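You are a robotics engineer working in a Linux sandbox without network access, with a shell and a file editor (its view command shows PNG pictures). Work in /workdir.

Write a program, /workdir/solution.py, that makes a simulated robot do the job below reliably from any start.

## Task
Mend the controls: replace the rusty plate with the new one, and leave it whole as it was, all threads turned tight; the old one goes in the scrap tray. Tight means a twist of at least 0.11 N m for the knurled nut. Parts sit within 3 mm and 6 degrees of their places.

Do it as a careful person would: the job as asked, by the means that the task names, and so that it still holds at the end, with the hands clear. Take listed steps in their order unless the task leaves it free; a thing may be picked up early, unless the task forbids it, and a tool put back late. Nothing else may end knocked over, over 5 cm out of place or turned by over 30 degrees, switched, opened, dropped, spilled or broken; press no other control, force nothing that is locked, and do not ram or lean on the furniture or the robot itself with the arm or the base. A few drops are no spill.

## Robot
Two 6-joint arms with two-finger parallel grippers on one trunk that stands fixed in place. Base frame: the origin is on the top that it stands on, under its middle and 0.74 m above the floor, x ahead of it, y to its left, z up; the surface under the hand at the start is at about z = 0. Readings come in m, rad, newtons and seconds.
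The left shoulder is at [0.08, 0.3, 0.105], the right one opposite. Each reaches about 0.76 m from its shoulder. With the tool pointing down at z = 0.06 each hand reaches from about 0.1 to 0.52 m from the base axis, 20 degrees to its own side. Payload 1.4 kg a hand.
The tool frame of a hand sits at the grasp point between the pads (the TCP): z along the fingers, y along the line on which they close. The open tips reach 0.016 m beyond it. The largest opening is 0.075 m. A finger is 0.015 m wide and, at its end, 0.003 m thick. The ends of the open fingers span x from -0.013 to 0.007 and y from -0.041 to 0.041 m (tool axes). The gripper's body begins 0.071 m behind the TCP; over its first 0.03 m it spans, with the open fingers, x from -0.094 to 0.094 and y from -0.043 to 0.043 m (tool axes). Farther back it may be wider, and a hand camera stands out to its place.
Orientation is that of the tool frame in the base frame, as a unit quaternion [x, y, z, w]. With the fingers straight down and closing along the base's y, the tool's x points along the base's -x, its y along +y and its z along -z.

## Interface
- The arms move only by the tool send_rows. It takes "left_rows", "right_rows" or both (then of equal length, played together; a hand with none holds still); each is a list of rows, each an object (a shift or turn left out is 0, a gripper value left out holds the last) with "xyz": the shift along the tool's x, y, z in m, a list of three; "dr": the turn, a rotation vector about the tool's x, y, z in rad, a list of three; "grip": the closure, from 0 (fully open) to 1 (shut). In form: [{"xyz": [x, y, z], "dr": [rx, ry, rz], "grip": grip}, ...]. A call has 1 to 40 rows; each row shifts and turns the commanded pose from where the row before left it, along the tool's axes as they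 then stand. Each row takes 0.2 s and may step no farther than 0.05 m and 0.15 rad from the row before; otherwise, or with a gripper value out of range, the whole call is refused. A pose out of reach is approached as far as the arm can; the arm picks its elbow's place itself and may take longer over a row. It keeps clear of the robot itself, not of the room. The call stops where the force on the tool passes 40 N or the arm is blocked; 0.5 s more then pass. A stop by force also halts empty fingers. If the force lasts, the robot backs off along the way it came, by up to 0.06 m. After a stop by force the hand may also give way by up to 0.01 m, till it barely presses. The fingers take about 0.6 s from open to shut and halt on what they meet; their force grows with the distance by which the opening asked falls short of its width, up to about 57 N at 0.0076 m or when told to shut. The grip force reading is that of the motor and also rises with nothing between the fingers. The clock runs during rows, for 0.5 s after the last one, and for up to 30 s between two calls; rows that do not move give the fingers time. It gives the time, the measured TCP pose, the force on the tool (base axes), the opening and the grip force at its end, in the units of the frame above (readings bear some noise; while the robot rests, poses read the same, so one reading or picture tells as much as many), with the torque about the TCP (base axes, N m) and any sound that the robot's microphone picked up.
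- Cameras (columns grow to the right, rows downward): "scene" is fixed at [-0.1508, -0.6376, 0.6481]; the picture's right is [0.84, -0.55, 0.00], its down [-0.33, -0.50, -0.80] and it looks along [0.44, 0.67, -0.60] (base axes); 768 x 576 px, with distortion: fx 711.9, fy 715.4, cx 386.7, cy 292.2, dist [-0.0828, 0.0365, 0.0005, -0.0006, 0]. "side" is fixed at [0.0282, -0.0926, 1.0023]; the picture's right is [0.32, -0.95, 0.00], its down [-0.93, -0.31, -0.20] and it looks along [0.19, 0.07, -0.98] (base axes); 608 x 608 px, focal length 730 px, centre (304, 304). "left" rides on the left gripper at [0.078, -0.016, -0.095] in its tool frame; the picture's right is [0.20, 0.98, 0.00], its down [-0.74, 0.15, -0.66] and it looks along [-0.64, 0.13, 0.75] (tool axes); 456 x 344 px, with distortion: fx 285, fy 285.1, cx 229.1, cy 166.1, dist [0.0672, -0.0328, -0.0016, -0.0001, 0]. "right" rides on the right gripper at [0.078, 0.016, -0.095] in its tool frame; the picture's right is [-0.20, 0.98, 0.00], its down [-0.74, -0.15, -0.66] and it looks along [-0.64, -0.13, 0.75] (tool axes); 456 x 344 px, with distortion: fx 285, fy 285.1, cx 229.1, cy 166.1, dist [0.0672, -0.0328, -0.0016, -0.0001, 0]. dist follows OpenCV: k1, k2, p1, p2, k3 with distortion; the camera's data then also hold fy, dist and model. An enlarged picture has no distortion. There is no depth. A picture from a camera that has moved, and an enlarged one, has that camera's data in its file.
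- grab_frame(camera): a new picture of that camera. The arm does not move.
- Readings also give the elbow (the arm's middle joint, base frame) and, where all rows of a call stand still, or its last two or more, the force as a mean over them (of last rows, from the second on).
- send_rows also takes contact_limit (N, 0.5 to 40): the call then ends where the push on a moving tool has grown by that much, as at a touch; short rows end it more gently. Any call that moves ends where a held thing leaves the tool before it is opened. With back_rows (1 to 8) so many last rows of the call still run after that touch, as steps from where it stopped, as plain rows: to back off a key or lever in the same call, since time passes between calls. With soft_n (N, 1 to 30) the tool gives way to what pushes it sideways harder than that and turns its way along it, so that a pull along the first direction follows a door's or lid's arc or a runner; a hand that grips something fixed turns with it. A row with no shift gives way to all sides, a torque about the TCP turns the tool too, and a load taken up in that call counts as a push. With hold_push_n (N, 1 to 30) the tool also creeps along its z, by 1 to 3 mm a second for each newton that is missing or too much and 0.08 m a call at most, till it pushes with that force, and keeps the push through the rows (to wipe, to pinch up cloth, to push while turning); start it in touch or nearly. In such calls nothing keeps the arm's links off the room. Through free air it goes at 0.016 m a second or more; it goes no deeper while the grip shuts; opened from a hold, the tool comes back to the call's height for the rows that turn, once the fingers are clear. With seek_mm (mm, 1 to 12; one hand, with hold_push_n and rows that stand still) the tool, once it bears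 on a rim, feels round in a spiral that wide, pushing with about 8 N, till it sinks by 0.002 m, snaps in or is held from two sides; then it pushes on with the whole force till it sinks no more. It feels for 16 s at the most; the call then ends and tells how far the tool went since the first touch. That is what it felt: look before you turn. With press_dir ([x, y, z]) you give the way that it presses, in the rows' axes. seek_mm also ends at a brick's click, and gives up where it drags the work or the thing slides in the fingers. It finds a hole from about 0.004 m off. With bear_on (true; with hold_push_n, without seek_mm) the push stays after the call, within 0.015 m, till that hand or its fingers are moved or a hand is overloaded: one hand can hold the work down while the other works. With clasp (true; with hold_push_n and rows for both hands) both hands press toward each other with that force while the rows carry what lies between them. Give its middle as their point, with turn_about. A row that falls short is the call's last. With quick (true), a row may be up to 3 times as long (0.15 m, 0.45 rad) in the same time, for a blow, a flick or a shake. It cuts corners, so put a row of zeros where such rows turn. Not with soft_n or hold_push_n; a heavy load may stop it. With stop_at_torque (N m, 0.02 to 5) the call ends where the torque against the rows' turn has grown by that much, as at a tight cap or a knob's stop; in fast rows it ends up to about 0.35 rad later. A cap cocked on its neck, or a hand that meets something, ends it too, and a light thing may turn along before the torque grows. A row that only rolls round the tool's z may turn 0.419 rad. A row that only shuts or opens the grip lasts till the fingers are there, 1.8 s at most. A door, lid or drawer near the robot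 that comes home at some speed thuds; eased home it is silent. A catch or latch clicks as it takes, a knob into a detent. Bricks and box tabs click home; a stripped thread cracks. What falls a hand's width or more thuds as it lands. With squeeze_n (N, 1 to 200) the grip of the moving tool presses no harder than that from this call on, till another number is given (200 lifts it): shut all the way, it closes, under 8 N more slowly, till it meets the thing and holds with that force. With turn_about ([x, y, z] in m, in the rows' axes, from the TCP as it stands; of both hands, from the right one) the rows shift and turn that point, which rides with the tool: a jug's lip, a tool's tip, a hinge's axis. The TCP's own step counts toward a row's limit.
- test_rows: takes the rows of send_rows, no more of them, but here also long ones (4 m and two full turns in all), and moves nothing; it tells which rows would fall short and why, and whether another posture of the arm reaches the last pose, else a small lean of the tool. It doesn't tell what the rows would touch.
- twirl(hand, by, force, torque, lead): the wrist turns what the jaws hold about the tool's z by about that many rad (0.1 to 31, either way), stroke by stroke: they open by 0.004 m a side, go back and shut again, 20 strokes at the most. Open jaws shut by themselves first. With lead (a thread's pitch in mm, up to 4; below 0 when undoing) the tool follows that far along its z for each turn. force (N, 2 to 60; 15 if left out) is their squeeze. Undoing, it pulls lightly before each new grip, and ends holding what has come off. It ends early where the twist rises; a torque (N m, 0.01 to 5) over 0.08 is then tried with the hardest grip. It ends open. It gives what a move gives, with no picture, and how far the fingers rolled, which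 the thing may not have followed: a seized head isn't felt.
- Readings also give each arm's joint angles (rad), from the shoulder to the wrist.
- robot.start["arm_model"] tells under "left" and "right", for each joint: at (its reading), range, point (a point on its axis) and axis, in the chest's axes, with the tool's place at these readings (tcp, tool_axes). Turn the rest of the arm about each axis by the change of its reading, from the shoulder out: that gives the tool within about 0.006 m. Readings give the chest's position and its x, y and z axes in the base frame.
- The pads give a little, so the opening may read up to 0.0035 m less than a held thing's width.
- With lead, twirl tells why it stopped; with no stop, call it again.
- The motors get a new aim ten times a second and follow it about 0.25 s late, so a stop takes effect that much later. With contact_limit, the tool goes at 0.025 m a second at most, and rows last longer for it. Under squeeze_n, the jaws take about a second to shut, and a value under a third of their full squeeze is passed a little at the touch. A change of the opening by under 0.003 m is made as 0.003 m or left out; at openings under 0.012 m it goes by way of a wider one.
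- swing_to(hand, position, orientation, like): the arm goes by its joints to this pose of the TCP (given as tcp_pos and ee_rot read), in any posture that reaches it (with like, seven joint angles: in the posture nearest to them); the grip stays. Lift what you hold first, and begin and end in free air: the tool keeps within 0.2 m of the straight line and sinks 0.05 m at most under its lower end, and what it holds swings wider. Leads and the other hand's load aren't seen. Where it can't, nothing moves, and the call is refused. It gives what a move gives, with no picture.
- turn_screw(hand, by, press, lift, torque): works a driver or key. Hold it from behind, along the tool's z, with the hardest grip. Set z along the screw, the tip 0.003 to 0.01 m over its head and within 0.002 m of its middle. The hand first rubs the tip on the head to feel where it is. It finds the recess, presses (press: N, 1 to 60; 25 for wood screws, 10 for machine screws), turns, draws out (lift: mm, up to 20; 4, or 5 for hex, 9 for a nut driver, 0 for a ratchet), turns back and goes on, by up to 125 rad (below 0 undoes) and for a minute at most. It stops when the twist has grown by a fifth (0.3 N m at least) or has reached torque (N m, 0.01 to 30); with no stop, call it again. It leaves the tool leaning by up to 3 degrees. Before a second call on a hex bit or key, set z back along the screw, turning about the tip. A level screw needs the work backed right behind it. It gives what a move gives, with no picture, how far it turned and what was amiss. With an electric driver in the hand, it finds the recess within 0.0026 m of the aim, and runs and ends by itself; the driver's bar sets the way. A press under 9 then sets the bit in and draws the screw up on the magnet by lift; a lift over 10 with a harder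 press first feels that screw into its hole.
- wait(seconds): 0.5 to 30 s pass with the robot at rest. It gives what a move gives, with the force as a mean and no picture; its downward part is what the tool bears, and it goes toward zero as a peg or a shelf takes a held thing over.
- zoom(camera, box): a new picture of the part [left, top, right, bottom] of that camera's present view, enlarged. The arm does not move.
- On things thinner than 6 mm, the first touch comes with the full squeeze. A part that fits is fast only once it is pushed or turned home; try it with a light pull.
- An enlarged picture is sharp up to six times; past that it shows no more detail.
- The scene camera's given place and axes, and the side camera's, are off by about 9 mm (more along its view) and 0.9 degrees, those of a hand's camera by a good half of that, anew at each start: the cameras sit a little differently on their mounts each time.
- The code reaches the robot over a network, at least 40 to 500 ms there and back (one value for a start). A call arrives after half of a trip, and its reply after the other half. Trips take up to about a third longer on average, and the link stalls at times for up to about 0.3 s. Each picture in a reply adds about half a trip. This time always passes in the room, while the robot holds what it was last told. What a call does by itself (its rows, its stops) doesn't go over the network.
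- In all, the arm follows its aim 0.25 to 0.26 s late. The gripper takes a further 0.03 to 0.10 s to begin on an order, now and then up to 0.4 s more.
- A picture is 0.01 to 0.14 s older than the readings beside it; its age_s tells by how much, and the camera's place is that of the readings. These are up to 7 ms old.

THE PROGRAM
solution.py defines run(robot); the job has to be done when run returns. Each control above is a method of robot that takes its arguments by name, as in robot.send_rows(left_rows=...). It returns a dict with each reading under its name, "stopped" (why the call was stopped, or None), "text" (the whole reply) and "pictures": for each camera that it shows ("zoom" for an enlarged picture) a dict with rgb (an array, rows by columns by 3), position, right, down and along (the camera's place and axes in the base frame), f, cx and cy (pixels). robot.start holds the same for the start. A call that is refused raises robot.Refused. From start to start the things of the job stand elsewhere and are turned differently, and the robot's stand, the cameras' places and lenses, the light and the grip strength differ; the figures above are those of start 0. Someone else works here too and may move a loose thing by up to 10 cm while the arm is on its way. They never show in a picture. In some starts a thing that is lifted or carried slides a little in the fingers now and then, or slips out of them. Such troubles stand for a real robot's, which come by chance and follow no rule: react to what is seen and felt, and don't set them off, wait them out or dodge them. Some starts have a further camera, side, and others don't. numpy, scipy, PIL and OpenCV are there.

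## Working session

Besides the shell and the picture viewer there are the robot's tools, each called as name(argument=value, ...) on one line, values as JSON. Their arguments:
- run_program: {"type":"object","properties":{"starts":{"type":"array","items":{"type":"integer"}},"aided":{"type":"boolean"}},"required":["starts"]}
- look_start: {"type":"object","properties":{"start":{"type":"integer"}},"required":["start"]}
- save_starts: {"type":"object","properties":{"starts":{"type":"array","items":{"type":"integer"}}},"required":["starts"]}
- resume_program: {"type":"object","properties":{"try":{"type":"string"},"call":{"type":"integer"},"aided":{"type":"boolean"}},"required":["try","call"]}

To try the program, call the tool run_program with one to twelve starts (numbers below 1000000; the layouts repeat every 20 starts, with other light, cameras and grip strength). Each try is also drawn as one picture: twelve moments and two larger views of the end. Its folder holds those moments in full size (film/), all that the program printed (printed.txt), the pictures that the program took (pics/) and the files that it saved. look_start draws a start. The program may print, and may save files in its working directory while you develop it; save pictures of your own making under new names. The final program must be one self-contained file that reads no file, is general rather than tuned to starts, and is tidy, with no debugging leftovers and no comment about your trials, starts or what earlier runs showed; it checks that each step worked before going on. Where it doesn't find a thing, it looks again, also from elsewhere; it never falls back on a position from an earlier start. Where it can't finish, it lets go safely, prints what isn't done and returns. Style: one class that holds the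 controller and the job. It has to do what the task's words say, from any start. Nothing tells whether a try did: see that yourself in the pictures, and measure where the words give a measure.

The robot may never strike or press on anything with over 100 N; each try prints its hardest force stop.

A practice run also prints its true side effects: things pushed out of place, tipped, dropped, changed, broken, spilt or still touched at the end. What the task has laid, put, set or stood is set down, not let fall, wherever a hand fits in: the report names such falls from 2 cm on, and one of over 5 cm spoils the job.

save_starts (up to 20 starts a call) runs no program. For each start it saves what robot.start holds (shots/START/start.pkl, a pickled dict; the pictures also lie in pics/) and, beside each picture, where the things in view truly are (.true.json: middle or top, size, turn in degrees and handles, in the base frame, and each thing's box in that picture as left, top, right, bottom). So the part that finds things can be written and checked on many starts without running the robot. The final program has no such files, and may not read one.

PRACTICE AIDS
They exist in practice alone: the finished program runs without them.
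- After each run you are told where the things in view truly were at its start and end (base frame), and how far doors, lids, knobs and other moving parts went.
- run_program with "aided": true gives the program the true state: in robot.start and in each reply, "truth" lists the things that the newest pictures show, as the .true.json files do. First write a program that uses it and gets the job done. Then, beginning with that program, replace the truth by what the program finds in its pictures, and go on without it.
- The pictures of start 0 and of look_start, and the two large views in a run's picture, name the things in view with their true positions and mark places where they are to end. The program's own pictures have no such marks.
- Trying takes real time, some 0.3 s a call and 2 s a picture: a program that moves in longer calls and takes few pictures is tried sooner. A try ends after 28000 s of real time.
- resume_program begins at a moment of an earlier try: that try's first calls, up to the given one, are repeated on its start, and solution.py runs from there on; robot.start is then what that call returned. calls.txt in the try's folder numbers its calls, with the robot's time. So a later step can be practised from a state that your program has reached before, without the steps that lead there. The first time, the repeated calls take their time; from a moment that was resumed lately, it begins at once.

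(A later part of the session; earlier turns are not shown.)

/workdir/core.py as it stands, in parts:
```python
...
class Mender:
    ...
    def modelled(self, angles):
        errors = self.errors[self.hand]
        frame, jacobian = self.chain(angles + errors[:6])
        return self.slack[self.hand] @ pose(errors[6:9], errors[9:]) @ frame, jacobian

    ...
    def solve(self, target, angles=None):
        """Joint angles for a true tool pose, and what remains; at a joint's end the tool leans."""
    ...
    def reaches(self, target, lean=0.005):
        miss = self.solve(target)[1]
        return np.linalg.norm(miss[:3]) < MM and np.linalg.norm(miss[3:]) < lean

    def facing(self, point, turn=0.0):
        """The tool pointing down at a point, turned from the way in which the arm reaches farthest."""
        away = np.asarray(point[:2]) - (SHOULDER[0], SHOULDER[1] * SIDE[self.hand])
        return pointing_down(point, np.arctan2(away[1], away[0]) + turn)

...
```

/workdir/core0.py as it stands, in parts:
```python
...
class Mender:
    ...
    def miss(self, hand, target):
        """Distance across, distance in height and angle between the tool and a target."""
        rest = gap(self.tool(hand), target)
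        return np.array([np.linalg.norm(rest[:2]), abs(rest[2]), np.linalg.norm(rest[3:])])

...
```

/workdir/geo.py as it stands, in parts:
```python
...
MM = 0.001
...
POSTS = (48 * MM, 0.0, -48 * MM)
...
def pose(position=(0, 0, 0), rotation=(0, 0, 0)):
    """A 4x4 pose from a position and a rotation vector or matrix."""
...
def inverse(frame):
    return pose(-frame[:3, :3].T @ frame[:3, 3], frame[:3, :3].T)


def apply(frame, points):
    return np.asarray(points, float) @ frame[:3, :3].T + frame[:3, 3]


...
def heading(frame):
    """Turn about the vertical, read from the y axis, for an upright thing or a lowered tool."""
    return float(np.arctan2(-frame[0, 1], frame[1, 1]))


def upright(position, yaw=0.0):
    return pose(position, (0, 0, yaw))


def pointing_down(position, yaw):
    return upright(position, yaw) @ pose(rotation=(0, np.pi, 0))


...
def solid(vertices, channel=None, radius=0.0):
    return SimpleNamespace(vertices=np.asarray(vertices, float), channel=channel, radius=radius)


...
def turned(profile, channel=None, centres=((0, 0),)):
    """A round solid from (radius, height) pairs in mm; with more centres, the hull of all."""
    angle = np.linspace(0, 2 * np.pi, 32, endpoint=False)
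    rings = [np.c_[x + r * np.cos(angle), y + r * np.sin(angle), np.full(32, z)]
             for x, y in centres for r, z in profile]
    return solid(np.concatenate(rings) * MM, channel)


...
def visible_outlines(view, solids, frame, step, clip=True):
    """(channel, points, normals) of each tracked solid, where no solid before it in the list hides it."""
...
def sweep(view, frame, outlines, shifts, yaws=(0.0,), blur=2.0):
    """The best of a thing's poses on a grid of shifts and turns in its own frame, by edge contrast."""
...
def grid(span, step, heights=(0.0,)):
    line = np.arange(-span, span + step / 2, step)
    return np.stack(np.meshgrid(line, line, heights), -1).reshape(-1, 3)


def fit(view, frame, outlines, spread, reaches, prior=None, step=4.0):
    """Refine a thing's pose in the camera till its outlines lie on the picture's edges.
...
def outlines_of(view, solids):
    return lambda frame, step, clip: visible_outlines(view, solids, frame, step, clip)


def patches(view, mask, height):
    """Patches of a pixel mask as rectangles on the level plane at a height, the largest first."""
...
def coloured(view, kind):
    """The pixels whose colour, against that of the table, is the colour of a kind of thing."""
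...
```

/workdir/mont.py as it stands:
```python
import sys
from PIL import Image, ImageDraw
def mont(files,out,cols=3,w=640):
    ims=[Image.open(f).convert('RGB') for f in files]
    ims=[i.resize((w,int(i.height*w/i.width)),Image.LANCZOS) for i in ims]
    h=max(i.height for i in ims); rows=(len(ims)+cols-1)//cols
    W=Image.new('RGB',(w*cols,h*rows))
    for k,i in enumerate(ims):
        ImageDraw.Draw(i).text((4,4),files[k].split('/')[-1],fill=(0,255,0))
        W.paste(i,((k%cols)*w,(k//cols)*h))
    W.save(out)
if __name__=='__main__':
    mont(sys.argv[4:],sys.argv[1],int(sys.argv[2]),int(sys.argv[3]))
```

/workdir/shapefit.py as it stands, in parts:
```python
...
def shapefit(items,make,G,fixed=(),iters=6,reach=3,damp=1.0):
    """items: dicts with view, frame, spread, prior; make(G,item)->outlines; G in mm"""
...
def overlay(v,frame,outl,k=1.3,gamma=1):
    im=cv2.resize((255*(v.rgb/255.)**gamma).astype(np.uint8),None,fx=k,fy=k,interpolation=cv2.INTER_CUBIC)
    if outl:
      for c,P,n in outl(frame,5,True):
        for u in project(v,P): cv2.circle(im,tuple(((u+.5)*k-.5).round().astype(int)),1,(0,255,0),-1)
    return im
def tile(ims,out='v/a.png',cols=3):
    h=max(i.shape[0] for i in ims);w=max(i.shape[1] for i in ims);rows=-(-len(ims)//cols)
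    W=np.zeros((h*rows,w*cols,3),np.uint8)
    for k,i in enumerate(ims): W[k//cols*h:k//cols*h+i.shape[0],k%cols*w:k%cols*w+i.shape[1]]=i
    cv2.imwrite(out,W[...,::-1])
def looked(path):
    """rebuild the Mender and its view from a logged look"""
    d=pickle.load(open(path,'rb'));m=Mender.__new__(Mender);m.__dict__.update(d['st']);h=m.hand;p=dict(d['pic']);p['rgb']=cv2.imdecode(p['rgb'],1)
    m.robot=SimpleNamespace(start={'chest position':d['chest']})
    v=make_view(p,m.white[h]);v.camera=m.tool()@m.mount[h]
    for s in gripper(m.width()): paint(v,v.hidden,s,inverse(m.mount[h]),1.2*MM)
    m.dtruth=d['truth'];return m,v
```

```bash
cd /workdir && grep -v "^\[[0-9]*\] back" runs/016_start5/printed.txt | cut -c1-170 | head -90; python3 mont.py v/a.png 3 600 runs/016_start5/ov/*view.jpg
```

```text
resumed 112.8 113.0
[102] settled R t 129 tcp [  0.4 -47.5  60.7] lean [0.  0.1] yaw -58.3 F [0.8, 0.6, 1.6] Tz 0.02 w 25.8 0.2
[103] rolled R t 133 tcp [  0.1 -45.7  62.6] lean [-0.2  0.7] yaw 158.9 F [1.3, 2.2, 2.3] Tz -0.1 w 14.7 55.7
[104] settled R t 136 tcp [ -0.9 -47.2  60.5] lean [-0.3  0. ] yaw -57.7 F [-2.2, -1.7, -1.0] Tz 0.06 w 25.8 0.1
[105] rolled R t 140 tcp [  0.3 -45.2  61.6] lean [-0.   0.3] yaw 158.8 F [-1.1, -1.7, -0.6] Tz -0.06 w 14.7 36.9
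[106] settled R t 144 tcp [ -0.9 -47.7  59.9] lean [-0.3  0.1] yaw -57.7 F [2.8, 3.2, 2.0] Tz 0.05 w 25.8 0.1
[107] rolled R t 148 tcp [  1.3 -45.6  61.9] lean [0.3 0.3] yaw 159.0 F [3.4, 5.6, 2.4] Tz -0.09 w 14.7 37.1
[108] settled R t 152 tcp [  0.8 -47.5  59.9] lean [-0.2 -0.1] yaw -57.7 F [2.7, 2.9, 0.5] Tz 0.03 w 25.5 0.1
[109] rolled R t 156 tcp [  1.  -45.7  61.9] lean [-0.1  0.4] yaw 158.9 F [1.9, 3.9, 2.5] Tz -0.12 w 14.7 37.9
[110] settled R t 160 tcp [ -0.3 -47.4  60.3] lean [-0. -0.] yaw -58.0 F [2.8, 3.2, 2.1] Tz 0.05 w 25.5 0.0
[111] rolled R t 164 tcp [  0.9 -45.3  62. ] lean [0.3 0.6] yaw 158.9 F [2.1, 2.9, 0.9] Tz -0.05 w 14.7 37.4
[113] settled R t 169 tcp [ -0.1 -49.5  61.5] lean [-0.2  0. ] yaw -58.7 F [3.2, 2.3, 0.8] Tz 0.05 w 25.8 0.0
[114] rolled R t 173 tcp [ -0.4 -45.5  63. ] lean [-0.1  1.4] yaw 158.4 F [-0.2, 2.2, 0.3] Tz -0.07 w 15.0 36.2
[116] settled R t 178 tcp [ -0.8 -49.1  62.4] lean [-0.1  0. ] yaw -58.5 F [0.0, -1.4, -0.1] Tz 0.03 w 25.8 0.0
[117] rolled R t 182 tcp [ -0.  -45.4  65.3] lean [-0.   0.9] yaw 158.3 F [2.8, 6.3, 3.0] Tz -0.09 w 14.7 36.2
[118] settled R t 186 tcp [  0.3 -48.2  62.1] lean [-0.2  0.1] yaw -58.7 F [4.2, 4.9, 1.9] Tz 0.04 w 25.5 0.1
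[119] rolled R t 190 tcp [  0.  -45.   62.9] lean [0.1 0.4] yaw 158.6 F [0.8, 0.2, -0.4] Tz -0.07 w 14.4 37.6
[120] settled R t 194 tcp [ -0.4 -47.8  62.6] lean [0.1 0.3] yaw -58.9 F [3.6, 4.9, 1.1] Tz 0.02 w 25.5 0.0
[121] rolled R t 198 tcp [  0.9 -45.4  64.9] lean [0.4 0.5] yaw 158.0 F [1.1, 3.7, 2.4] Tz -0.09 w 14.7 37.5
[122] settled R t 202 tcp [ -0.5 -46.4  64.4] lean [0.1 0.2] yaw -58.9 F [2.5, 4.7, 1.1] Tz 0.07 w 25.8 0.1
[123] rolled R t 206 tcp [  1.6 -45.5  66. ] lean [0.6 0.5] yaw 158.4 F [2.6, 4.1, 2.2] Tz -0.05 w 15.0 36.9
[124] settled R t 210 tcp [ -0.6 -48.6  64.8] lean [0.  0.1] yaw -58.7 F [2.9, 2.2, 0.7] Tz 0.07 w 25.8 0.0
[125] rolled R t 214 tcp [  0.7 -45.   65.2] lean [-0.3  0.2] yaw 157.9 F [1.6, 2.4, 0.1] Tz -0.03 w 14.7 35.6
[126] pulled R t 216 tcp [ -0.3 -46.8  73.6] lean [-0.2 -0. ] yaw 158.3 F [-0.4, 0.2, -0.4] Tz -0.02 w 14.7 36.3
[129] bare: shown 1.00 odd 0.000 light 0.11 R t 221 tcp [-77.  -44.6  94.3] lean [-0.2  0.1] yaw 60.8 F [1.1, 1.8, 0.2] Tz 0.07 w 14.7 36.0
[131] parking R t 225 tcp [-78.  -45.4  17.1] lean [0.2 0.4] yaw 60.6 F [-2.8, -4.4, 0.2] Tz 0.04 w 14.7 35.8
   [134] fit nut share 0.97 n 78 sigma [0.3  0.34 0.66] at [-78.53 -46.7    0.68]
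   truth [('knurled', [0.282, 0.078, 0.047], -90.0, 0), ('knurled', [0.282, 0.03, 0.047], -90.0, 0), ('knurled', [0.203, -0.02, 0.003], 40.0, 0), ('control', [0.282, 0.03
CHECKPOINT nut2 call 134 t 227.8 real 233
[147] settled L t 249 tcp [-0.5 -0.3 60.1] lean [-0.1  0.2] yaw -162.1 F [0.4, -0.5, 0.4] Tz 0.0 w 25.8 0.0
[148] rolled L t 253 tcp [ 1.8  0.8 60.3] lean [0.2 0.4] yaw 55.0 F [3.5, -2.8, 2.9] Tz -0.1 w 14.4 56.0
[150] settled L t 258 tcp [-0.2  0.9 59.9] lean [ 0.1 -0.4] yaw -161.5 F [1.7, -1.5, 0.0] Tz 0.0 w 26.4 0.1
[151] rolled L t 262 tcp [ 1.1  0.  60.4] lean [ 0.8 -0.1] yaw 55.4 F [6.6, -5.3, 2.3] Tz -0.07 w 14.7 37.5
[152] settled L t 266 tcp [-1.6 -0.8 60.4] lean [ 0. -0.] yaw -161.9 F [4.3, -4.8, 1.5] Tz 0.06 w 25.5 0.1
[153] rolled L t 270 tcp [ 1.9  1.5 60.2] lean [1.1 0.2] yaw 55.1 F [1.1, 0.0, 0.3] Tz -0.05 w 14.7 32.9
[154] settled L t 273 tcp [-0.7  1.1 61.3] lean [ 0.1 -0. ] yaw -161.4 F [0.4, -1.6, -0.4] Tz 0.08 w 25.8 0.0
[155] rolled L t 277 tcp [ 2.3  1.6 61.4] lean [0.5 0.6] yaw 55.1 F [0.6, 0.3, 0.1] Tz -0.09 w 15.0 33.7
[159] settled L t 284 tcp [-1.2  0.8 60.5] lean [-0.1  0.2] yaw -162.0 F [0.4, 0.3, -1.5] Tz -0.01 w 25.8 0.0
[160] rolled L t 288 tcp [ 2.2  1.2 62.2] lean [0.4 0.5] yaw 55.5 F [4.2, -3.2, 2.1] Tz -0.05 w 14.7 37.1
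[162] settled L t 293 tcp [-1.1 -0.3 62.4] lean [-0.   0.1] yaw -162.0 F [0.6, -0.8, 0.8] Tz 0.02 w 25.8 0.1
[163] rolled L t 298 tcp [ 2.4  1.9 61.7] lean [0.6 0.7] yaw 55.1 F [5.3, -4.0, 1.3] Tz -0.09 w 14.7 33.9
[164] settled L t 301 tcp [-0.  -0.1 61.7] lean [-0.1  0.1] yaw -162.0 F [2.5, -3.6, 1.1] Tz 0.02 w 25.5 0.2
[165] rolled L t 305 tcp [ 1.5  0.6 61.7] lean [0.7 0.5] yaw 54.9 F [6.1, -4.5, 2.2] Tz -0.09 w 14.7 36.9
[167] settled L t 310 tcp [-0.7 -0.3 62.2] lean [-0.1  0.1] yaw -162.1 F [0.8, -1.3, -0.2] Tz -0.02 w 25.8 0.1
[168] rolled L t 314 tcp [ 2.4  1.3 62.6] lean [0.5 0.5] yaw 54.9 F [1.6, -1.9, -0.3] Tz -0.08 w 14.7 37.5
[169] settled L t 318 tcp [ 0.   1.5 63.6] lean [-0.1 -0. ] yaw -161.9 F [3.9, -5.5, 1.2] Tz 0.07 w 25.8 0.0
[170] rolled L t 322 tcp [ 1.5  0.4 63.9] lean [0.2 0.4] yaw 54.9 F [0.3, -0.8, -2.4] Tz -0.1 w 14.7 37.1
[171] settled L t 326 tcp [-0.6  0.8 62.7] lean [-0.1  0.1] yaw -161.9 F [-3.6, 4.7, -2.3] Tz 0.04 w 25.8 0.1
[172] rolled L t 331 tcp [ 1.   0.3 63.3] lean [0.2 0.6] yaw 55.0 F [-2.0, 2.8, -0.9] Tz -0.05 w 14.7 37.5
[173] settled L t 334 tcp [ 0.5 -0.1 64.7] lean [-0.2  0.1] yaw -161.7 F [3.3, -4.3, 0.2] Tz 0.05 w 25.5 0.2
[174] rolled L t 339 tcp [ 1.5  0.5 65.8] lean [0.1 0.3] yaw 54.9 F [5.1, -4.2, 1.1] Tz -0.08 w 14.4 37.5
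[175] pulled L t 340 tcp [-0.3  2.  75.4] lean [-0.1  0.5] yaw 55.0 F [1.7, -0.7, -0.9] Tz -0.06 w 14.4 37.5
[178] bare: shown 1.00 odd 0.000 light 0.09 L t 346 tcp [-77.6   1.5  95.7] lean [-0.2 -0. ] yaw -65.2 F [1.7, -3.9, 0.2] Tz 0.05 w 14.4 38.1
[181] parking L t 351 tcp [-78.4   1.6  16.8] lean [ 0.1 -0.2] yaw -65.4 F [0.4, 0.2, 2.0] Tz 0.0 w 14.4 37.8
   [184] fit nut share 0.91 n 75 sigma [0.27 0.29 0.62] at [-79.39   3.13   0.58]
   truth [('knurled', [0.282, 0.078, 0.047], -90.0, 0), ('knurled', [0.204, 0.032, 0.003], 10.0, 0), ('knurled', [0.203, -0.02, 0.003], 40.0, 0), ('control', [0.282, 0.03
CHECKPOINT nut1 call 184 t 353.6 real 373
[191] settled L t 364 tcp [-1.2 48.  60. ] lean [-0.6 -0.5] yaw -155.4 F [2.5, -3.6, 4.1] Tz 0.06 w 25.5 0.2
[192] rolled L t 367 tcp [ 1.4 49.1 60.2] lean [ 0.4 -0.1] yaw 60.9 F [-2.6, 2.2, 1.8] Tz -0.08 w 14.7 56.0
[194] settled L t 372 tcp [-0.5 48.7 59.9] lean [-0.3 -0. ] yaw -156.3 F [1.5, -2.1, 1.8] Tz 0.05 w 25.8 0.2
[195] rolled L t 376 tcp [ 0.9 47.9 60.3] lean [0.2 0.3] yaw 60.2 F [2.0, -2.9, 4.8] Tz -0.09 w 14.4 37.7
[201] settled L t 386 tcp [-1.4 47.5 60.2] lean [-0.3  0.1] yaw -156.9 F [3.6, -2.8, 1.4] Tz -0.02 w 26.4 0.0
[202] rolled L t 390 tcp [ 0.8 47.8 60.5] lean [-0.5  0.3] yaw 60.2 F [2.7, -1.6, -0.1] Tz -0.05 w 14.7 33.0
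[204] settled L t 394 tcp [-0.7 48.8 59.9] lean [-0.3 -0. ] yaw -156.5 F [2.1, -1.6, 1.2] Tz 0.02 w 25.8 0.0
[205] rolled L t 398 tcp [-0.1 46.8 60.4] lean [0.4 0.1] yaw 60.3 F [3.8, -3.4, 1.2] Tz -0.08 w 14.7 36.7
[207] settled L t 403 tcp [-0.8 47.9 61.6] lean [-0.  -0.2] yaw -156.6 F [-3.0, 1.2, -1.0] Tz -0.06 w 25.8 0.1
[208] rolled L t 407 tcp [ 0.6 48.2 61.8] lean [ 0.6 -0. ] yaw 60.5 F [4.5, -1.4, 2.6] Tz -0.11 w 14.7 36.8
[209] settled L t 411 tcp [ 0.  47.9 62.9] lean [0. 0.] yaw -156.3 F [0.0, 0.7, -1.3] Tz 0.06 w 25.8 0.0
[210] rolled L t 415 tcp [ 0.8 48.1 63.8] lean [ 0.4 -0.1] yaw 60.7 F [3.1, -3.1, 2.4] Tz -0.11 w 14.7 36.0
[211] settled L t 419 tcp [-1.1 47.4 63. ] lean [0.1 0.1] yaw -156.3 F [2.7, -2.2, 0.8] Tz 0.04 w 25.5 0.0
[212] rolled L t 423 tcp [ 0.4 47.6 62.7] lean [0.5 0. ] yaw 60.2 F [5.2, -3.8, 1.2] Tz -0.11 w 14.7 37.9
[213] settled L t 427 tcp [ 0.1 47.3 62.9] lean [-0.1 -0. ] yaw -156.3 F [-0.4, -0.9, 0.7] Tz 0.05 w 25.5 0.2
[214] rolled L t 431 tcp [ 0.8 47.7 64.1] lean [0.2 0. ] yaw 60.3 F [3.3, -0.8, 1.1] Tz -0.09 w 14.7 32.6
[215] settled L t 435 tcp [ 0.1 47.7 64.3] lean [ 0.  -0.1] yaw -156.6 F [4.3, -4.4, 0.8] Tz 0.09 w 25.8 0.0
[216] rolled L t 439 tcp [ 0.8 47.2 64.2] lean [0.1 0. ] yaw 60.1 F [2.1, -1.9, 1.1] Tz -0.06 w 15.0 37.0
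[217] settled L t 443 tcp [-0.  47.7 65. ] lean [ 0.2 -0.1] yaw -156.5 F [4.2, -4.9, 1.1] Tz 0.06 w 25.8 0.0
[218] rolled L t 448 tcp [-0.3 46.7 65. ] lean [ 0.2 -0.2] yaw 60.5 F [4.8, -2.9, 0.7] Tz -0.05 w 14.7 33.0
[219] settled L t 452 tcp [ 1.  46.7 64.1] lean [0.2 0.1] yaw -156.0 F [1.2, -1.7, -0.1] Tz 0.07 w 25.8 0.1
[220] rolled L t 456 tcp [-0.4 46.9 65.2] lean [-0.  -0.3] yaw 60.3 F [4.0, -3.0, 1.1] Tz -0.04 w 14.4 37.8
[221] pulled L t 457 tcp [-1.5 48.  74.9] lean [-0.2  0.1] yaw 60.6 F [-0.1, -0.5, -1.7] Tz -0.04 w 14.4 37.3
[224] bare: shown 1.00 odd 0.000 light 0.14 L t 463 tcp [-77.6  48.3  96.6] lean [-0.2 -0. ] yaw -60.6 F [4.1, -2.8, 0.7] Tz -0.01 w 14.4 36.8
[226] parking L t 467 tcp [-79.4  47.3  16.4] lean [ 0.2 -0.2] yaw -61.1 F [0.7, -0.2, 1.7] Tz -0.02 w 14.4 37.1
   [229] fit nut share 0.94 n 76 sigma [0.29 0.27 0.61] at [-80.69  48.33   0.1 ]
   truth [('knurled', [0.204, 0.077, 0.003], 14.0, 0), ('knurled', [0.204, 0.032, 0.003], 10.0, 0), ('knurled', [0.203, -0.02, 0.003], 40.0, 0), ('control', [0.282, 0.03,
CHECKPOINT nut0 call 229 t 470.0 real 501
[232]  L t 475 tcp [ 39.4 245.4 141.1] lean [0.4 0. ] yaw -6.1 F [-3.9, 0.0, -2.0] Tz -0.01 w 74.4 0.1
[235]  L t 479 tcp [ 41.8 244.8 121.3] lean [ 0.2 -0.2] yaw -85.6 F [4.9, -0.3, 2.4] Tz 0.09 w 74.4 0.0
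[238]  L t 483 tcp [ 40.7 245.   91.6] lean [ 0.1 -0.2] yaw -97.1 F [-0.1, -0.2, 0.5] Tz 0.06 w 52.5 0.1
[242]  R t 490 tcp [  -3.7 -261.3  138.1] lean [0. 0.] yaw 16.5 F [-1.2, -0.8, 0.1] Tz -0.04 w 75.0 0.1
[245]  R t 495 tcp [  -2.6 -260.1  120. ] lean [0.2 0. ] yaw 96.0 F [1.1, -0.1, 0.4] Tz -0.07 w 75.0 0.0
```

View /workdir/v/a.png

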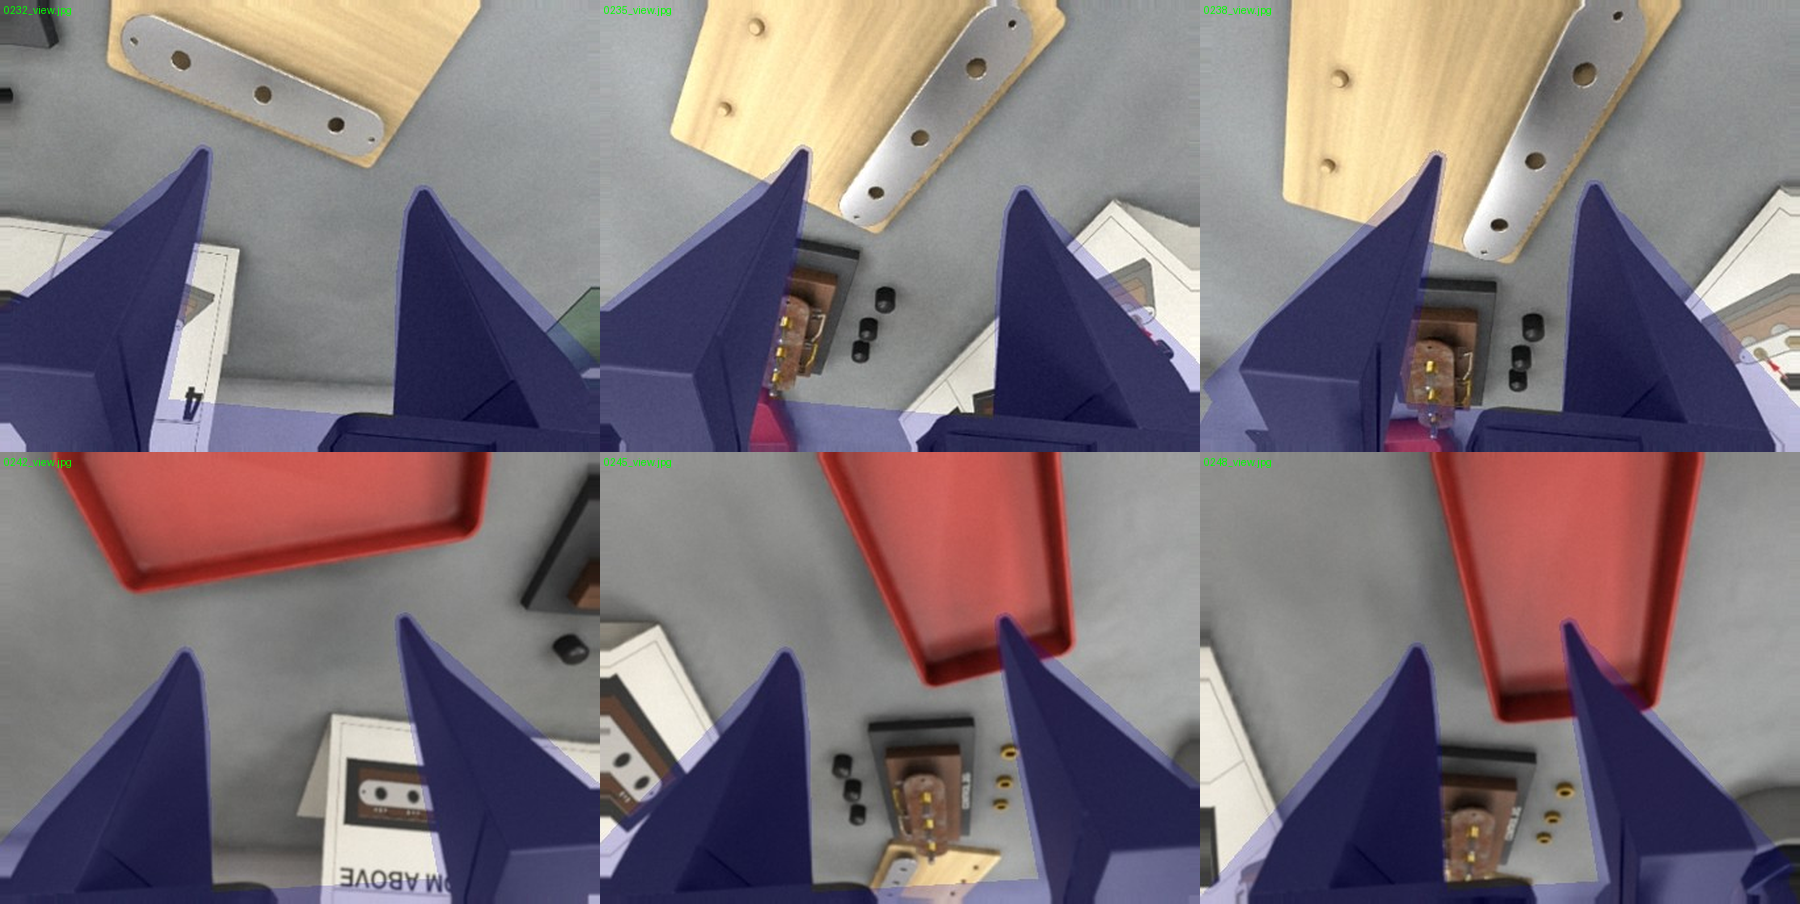

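```bash
cd /workdir && cat > t14.py <<'E'
from shapefit import *
def holes(frame,r):
    eye=inverse(frame)[:3,3];a=np.linspace(0,2*np.pi,24,endpoint=False);ring=r*np.c_[np.cos(a),np.sin(a)]
    return [solid(np.c_[ring+(0,y),2*MM*(ring@(eye[:2]-(0,y))>0)],'warm') for y in POSTS]
def mk(G,d):
    v=d['view'];P=turned([(G['w'],0),(G['w'],2)],'cool',[(0,-G['l']),(0,G['l'])])
    return lambda f,s,c:visible_outlines(v,holes(f,G['r']*MM)+[P],f,s,c)
items=[]
for n in (232,235,238):
    m,v=looked('runs/016_start5/lk/%04d.pkl'%n)
    wood=coloured(v,'board')&(v.hidden==0)
    wood=cv2.morphologyEx(wood.astype(np.uint8),cv2.MORPH_OPEN,np.ones((2,2)))
    c=max(cv2.findContours(wood,cv2.RETR_EXTERNAL,cv2.CHAIN_APPROX_NONE)[0],key=cv2.contourArea)
    hull=np.zeros_like(wood);cv2.fillConvexPoly(hull,cv2.convexHull(c),1)
    ps=patches(v,(cv2.erode(hull,np.ones((3,3)))>0)&(wood==0),0.02)
    print(ps[:2])
    d=dict(view=v,spread=[.02]*3+[.03,.03,.1],step=3)
    f0=inverse(v.camera)@upright((*ps[0].middle,0.019),ps[0].yaw)
    o=mk(dict(w=17,l=63,r=5.25),d)
    f0=sweep(v,f0,o,grid(.03,.002),np.radians([-6,-3,0,3,6]))
    f=fit(v,f0,o,d['spread'],(6,4,3,2,2),step=3);d['frame']=f.frame
    W=v.camera@f.frame;print(f.share,f.count,W[:3,3]*1e3,np.degrees(heading(W)),np.degrees(W[:2,2]),'rel jig',apply(inverse(m.jig),W[:3,3])*1e3,np.degrees(heading(W)-heading(m.jig)))
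    items.append(d)
G=shapefit(items,mk,dict(w=17,l=63,r=5.25))
ims=[overlay(d['view'],d['frame'],mk(G,d)) for d in items]
def mt(G,d):
    v=d['view']
    S=turned([(G['r0'],0),(G['r'],28)],'red',[(i*(G['w']-G['r']),j*(G['l']-G['r'])) for i in(-1,1) for j in(-1,1)])
    return outlines_of(v,[S])
items=[]
for n in (242,245,248):
    m,v=looked('runs/016_start5/lk/%04d.pkl'%n)
    ps=patches(v,coloured(v,'tray'),0.028);print(ps[:1])
    d=dict(view=v,spread=[.02,.02,.002,.01,.01,.1]);o=mt(dict(w=50,l=105,r=8,r0=6),d)
    f0=inverse(v.camera)@upright((*ps[0].middle,0),ps[0].yaw)
    f0=sweep(v,f0,o,grid(.06,.003),np.radians([-6,-3,0,3,6]))
    f=fit(v,f0,o,d['spread'],(8,6,4,3,2));d['frame']=f.frame;items.append(d)
    W=v.camera@f.frame;print(f.share,f.count,'rel jig',apply(inverse(m.jig),W[:3,3])*1e3,np.degrees(heading(W)-heading(m.jig)))
G=shapefit(items,mt,dict(w=50,l=105,r=8,r0=6),fixed=('l',))
ims+=[overlay(d['view'],d['frame'],mt(G,d)) for d in items]
tile(ims)
E
python3 t14.py
```

```text
[namespace(middle=array([0.32, 0.27]), length=0.16215738654136658, width=0.03692346811294556, cut=np.False_, yaw=np.float64(-0.25754099321611257), area=0.005436270137618049)]
1.0 198 [316.89 267.63  18.24] -14.658310907614538 [ 2.32 -0.4 ] rel jig [ 53.84 219.61  18.24] -17.931782355836518
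[namespace(middle=array([0.3 , 0.27]), length=0.13868959248065948, width=0.004182330332696438, cut=np.False_, yaw=np.float64(-0.23243577309409957), area=0.0003350864890547811)]
0.967741935483871 180 [319.23 267.23  18.46] -14.368761542134278 [ 1.57 -0.66] rel jig [ 56.15 219.08  18.46] -17.642232990356256
[namespace(middle=array([0.3 , 0.27]), length=0.13429157435894012, width=0.0021545346826314926, cut=np.False_, yaw=np.float64(-0.24697317053651524), area=0.0001440992166501509)]
0.9444444444444444 187 [319.02 268.49  17.61] -14.242646059734223 [ 1.44 -0.81] rel jig [ 56.   220.35  17.61] -17.516117507956203
share 0.97 min 0.95 med|r| 0.18 {'w': 16.75, 'l': 62.83, 'r': 5.31}
share 0.97 min 0.96 med|r| 0.18 {'w': 16.58, 'l': 62.9, 'r': 5.3}
share 0.97 min 0.96 med|r| 0.18 {'w': 16.57, 'l': 62.92, 'r': 5.3}
[namespace(middle=array([ 0.28, -0.23]), length=0.21437819302082062, width=0.07496491074562073, cut=True, yaw=np.float64(0.14925709632008632), area=0.012279627455698772)]
0.9821428571428571 110 rel jig [ -35.64 -276.32   -3.29] 15.310137781412553
[namespace(middle=array([ 0.25, -0.21]), length=0.15211594104766846, width=0.09793050587177277, cut=True, yaw=np.float64(0.3266765219565153), area=0.012010640403267492)]
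0.5433070866141733 69 rel jig [ -53.79 -195.58   -3.35] 15.063181445937598
[namespace(middle=array([ 0.25, -0.21]), length=0.1514507383108139, width=0.09785649925470352, cut=True, yaw=np.float64(0.3193155447035363), area=0.011863395857230064)]
0.635036496350365 87 rel jig [ -49.27 -212.79   -3.54] 14.875676967926786
share 0.67 min 0.56 med|r| 0.10 {'w': 49.97, 'l': 105.0, 'r': 8.69, 'r0': 6.0}
share 0.74 min 0.56 med|r| 0.09 {'w': 49.84, 'l': 105.0, 'r': 10.79, 'r0': 5.74}
share 0.77 min 0.56 med|r| 0.08 {'w': 49.83, 'l': 105.0, 'r': 11.06, 'r0': 5.66}
```

View /workdir/v/a.png

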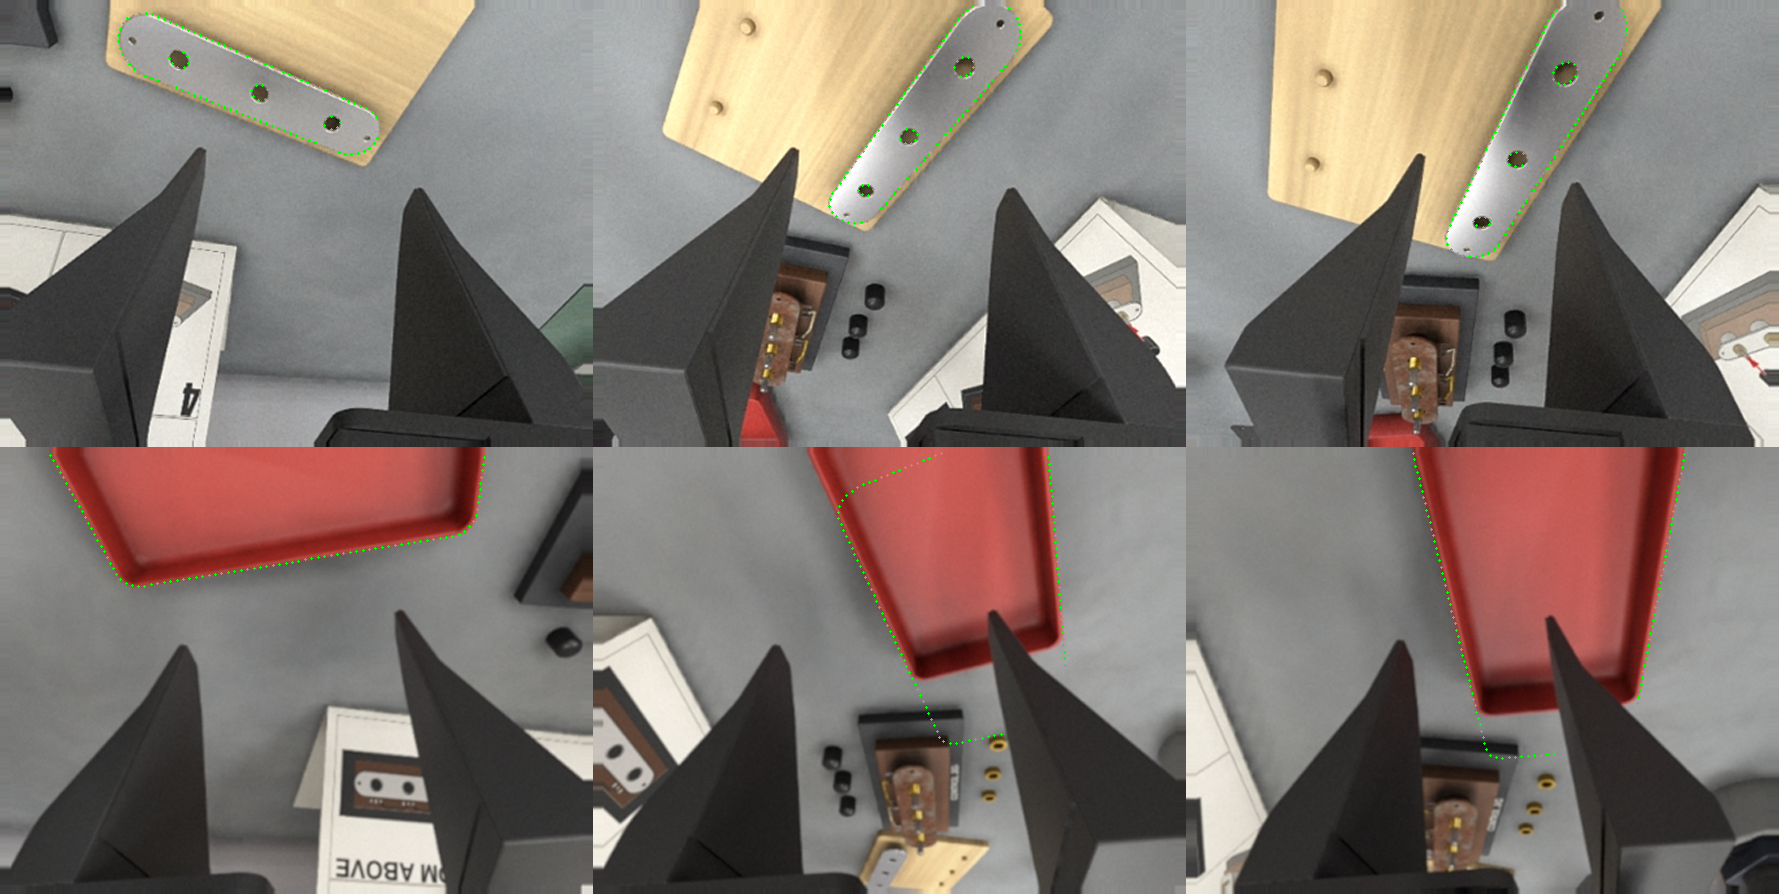

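```bash
cd /workdir && cat > t15.py <<'E'
from shapefit import *
m,v=looked('runs/016_start5/lk/0248.pkl');m.errors['right'][:]=0;m.slack['right']=np.eye(4)
for x,y in((.282,.13),(.232,.13),(.282,.08),(.30,.15)):
  for z in (.054,.07,.085,.1):
    T=pointing_down((x,y,z),np.pi/2);a,miss=m.solve(T);F=m.modelled(a)[0]
    need=next((l for l in np.arange(0,.6,.02) if m.reaches(T@pose(rotation=(0,-l,0)))),None)
    print(x,y,z,'miss',miss[:3]*1e3,np.degrees(miss[3:]),'about closing axis',need,a)
for d in (.08,.1,.12,.15):
  print(d,[[int(m.reaches(m.facing((.06+d,-.3,z),t))) for t in(-1.5,0,1.5)] for z in(.016,.09,.15,.18)])
for d in (.35,.38,.41,.44,.47,.5):
  print(d,[[int(m.reaches(m.facing((.06+d,-.3,z),t))) for t in(-1.5,0,1.5)] for z in(.016,.06,.09,.12,.15,.18)])
E
python3 t15.py
```

```text
0.282 0.13 0.054 miss [0.06 0.14 0.08] [-5.45  2.77 -0.43] about closing axis 0.12 [ 1.13  1.11  0.41  1.52  1.57 -0.44]
0.282 0.13 0.07 miss [0.08 0.17 0.1 ] [-6.93  3.54 -0.54] about closing axis 0.16 [ 1.14  1.07  0.42  1.52  1.58 -0.45]
0.282 0.13 0.085 miss [0.09 0.2  0.13] [-8.4   4.31 -0.66] about closing axis 0.2 [ 1.14  1.03  0.42  1.52  1.58 -0.45]
0.282 0.13 0.1 miss [0.11 0.23 0.17] [-9.95  5.14 -0.78] about closing axis 0.22 [ 1.14  1.    0.43  1.52  1.58 -0.45]
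0.232 0.13 0.054 miss [0.02 0.05 0.03] [-2.29  0.9  -0.12] about closing axis 0.06 [ 1.22  1.05  0.53  1.52  1.57 -0.35]
0.232 0.13 0.07 miss [0.03 0.09 0.06] [-3.94  1.56 -0.21] about closing axis 0.08 [ 1.22  1.    0.54  1.52  1.57 -0.35]
0.232 0.13 0.085 miss [0.04 0.12 0.09] [-5.57  2.22 -0.3 ] about closing axis 0.12 [ 1.22  0.97  0.55  1.52  1.57 -0.35]
0.232 0.13 0.1 miss [0.06 0.15 0.12] [-7.28  2.91 -0.39] about closing axis 0.16 [ 1.23  0.93  0.55  1.52  1.58 -0.35]
0.282 0.08 0.054 miss [0. 0. 0.] [-0. -0. -0.] about closing axis 0.0 [ 1.09  0.91  0.8   1.43  1.57 -0.48]
0.282 0.08 0.07 miss [0. 0. 0.] [-0. -0.  0.] about closing axis 0.0 [ 1.09  0.92  0.7   1.51  1.57 -0.48]
0.282 0.08 0.085 miss [0.02 0.03 0.03] [-1.48  0.86 -0.1 ] about closing axis 0.04 [ 1.09  0.89  0.7   1.52  1.57 -0.48]
0.282 0.08 0.1 miss [0.03 0.06 0.06] [-3.17  1.85 -0.21] about closing axis 0.08 [ 1.09  0.85  0.7   1.52  1.57 -0.48]
0.3 0.15 0.054 miss [ 3.47  7.16 17.12] [-8.69  4.23 -0.02] about closing axis 0.24 [ 1.12  1.23  0.22  1.52  1.57 -0.45]
0.3 0.15 0.07 miss [ 3.35  6.91 19.45] [-9.93  4.85 -0.04] about closing axis 0.28 [ 1.12  1.2   0.23  1.52  1.57 -0.45]
0.3 0.15 0.085 miss [ 3.19  6.59 21.59] [-11.17   5.46  -0.06] about closing axis 0.3 [ 1.12  1.17  0.24  1.52  1.57 -0.45]
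0.3 0.15 0.1 miss [ 2.97  6.15 23.64] [-12.48   6.12  -0.08] about closing axis 0.34 [ 1.12  1.14  0.24  1.52  1.57 -0.45]
0.08 [[0, 1, 1], [0, 1, 1], [0, 0, 0], [0, 0, 0]]
0.1 [[0, 1, 1], [0, 1, 1], [0, 0, 0], [0, 0, 0]]
0.12 [[0, 1, 1], [0, 1, 1], [0, 1, 0], [0, 0, 0]]
0.15 [[0, 1, 1], [0, 1, 1], [0, 1, 1], [0, 0, 0]]
0.35 [[0, 1, 1], [0, 1, 1], [0, 1, 1], [0, 1, 1], [0, 0, 1], [0, 0, 0]]
0.38 [[0, 1, 1], [0, 1, 1], [0, 1, 1], [0, 1, 1], [0, 0, 1], [0, 0, 0]]
0.41 [[0, 1, 1], [0, 1, 1], [0, 1, 1], [0, 0, 1], [0, 0, 0], [0, 0, 0]]
0.44 [[0, 1, 1], [0, 1, 1], [0, 0, 1], [0, 0, 0], [0, 0, 0], [0, 0, 0]]
0.47 [[0, 0, 1], [0, 0, 1], [0, 0, 0], [0, 0, 0], [0, 0, 0], [0, 0, 0]]
0.5 [[0, 0, 1], [0, 0, 0], [0, 0, 0], [0, 0, 0], [0, 0, 0], [0, 0, 0]]
```

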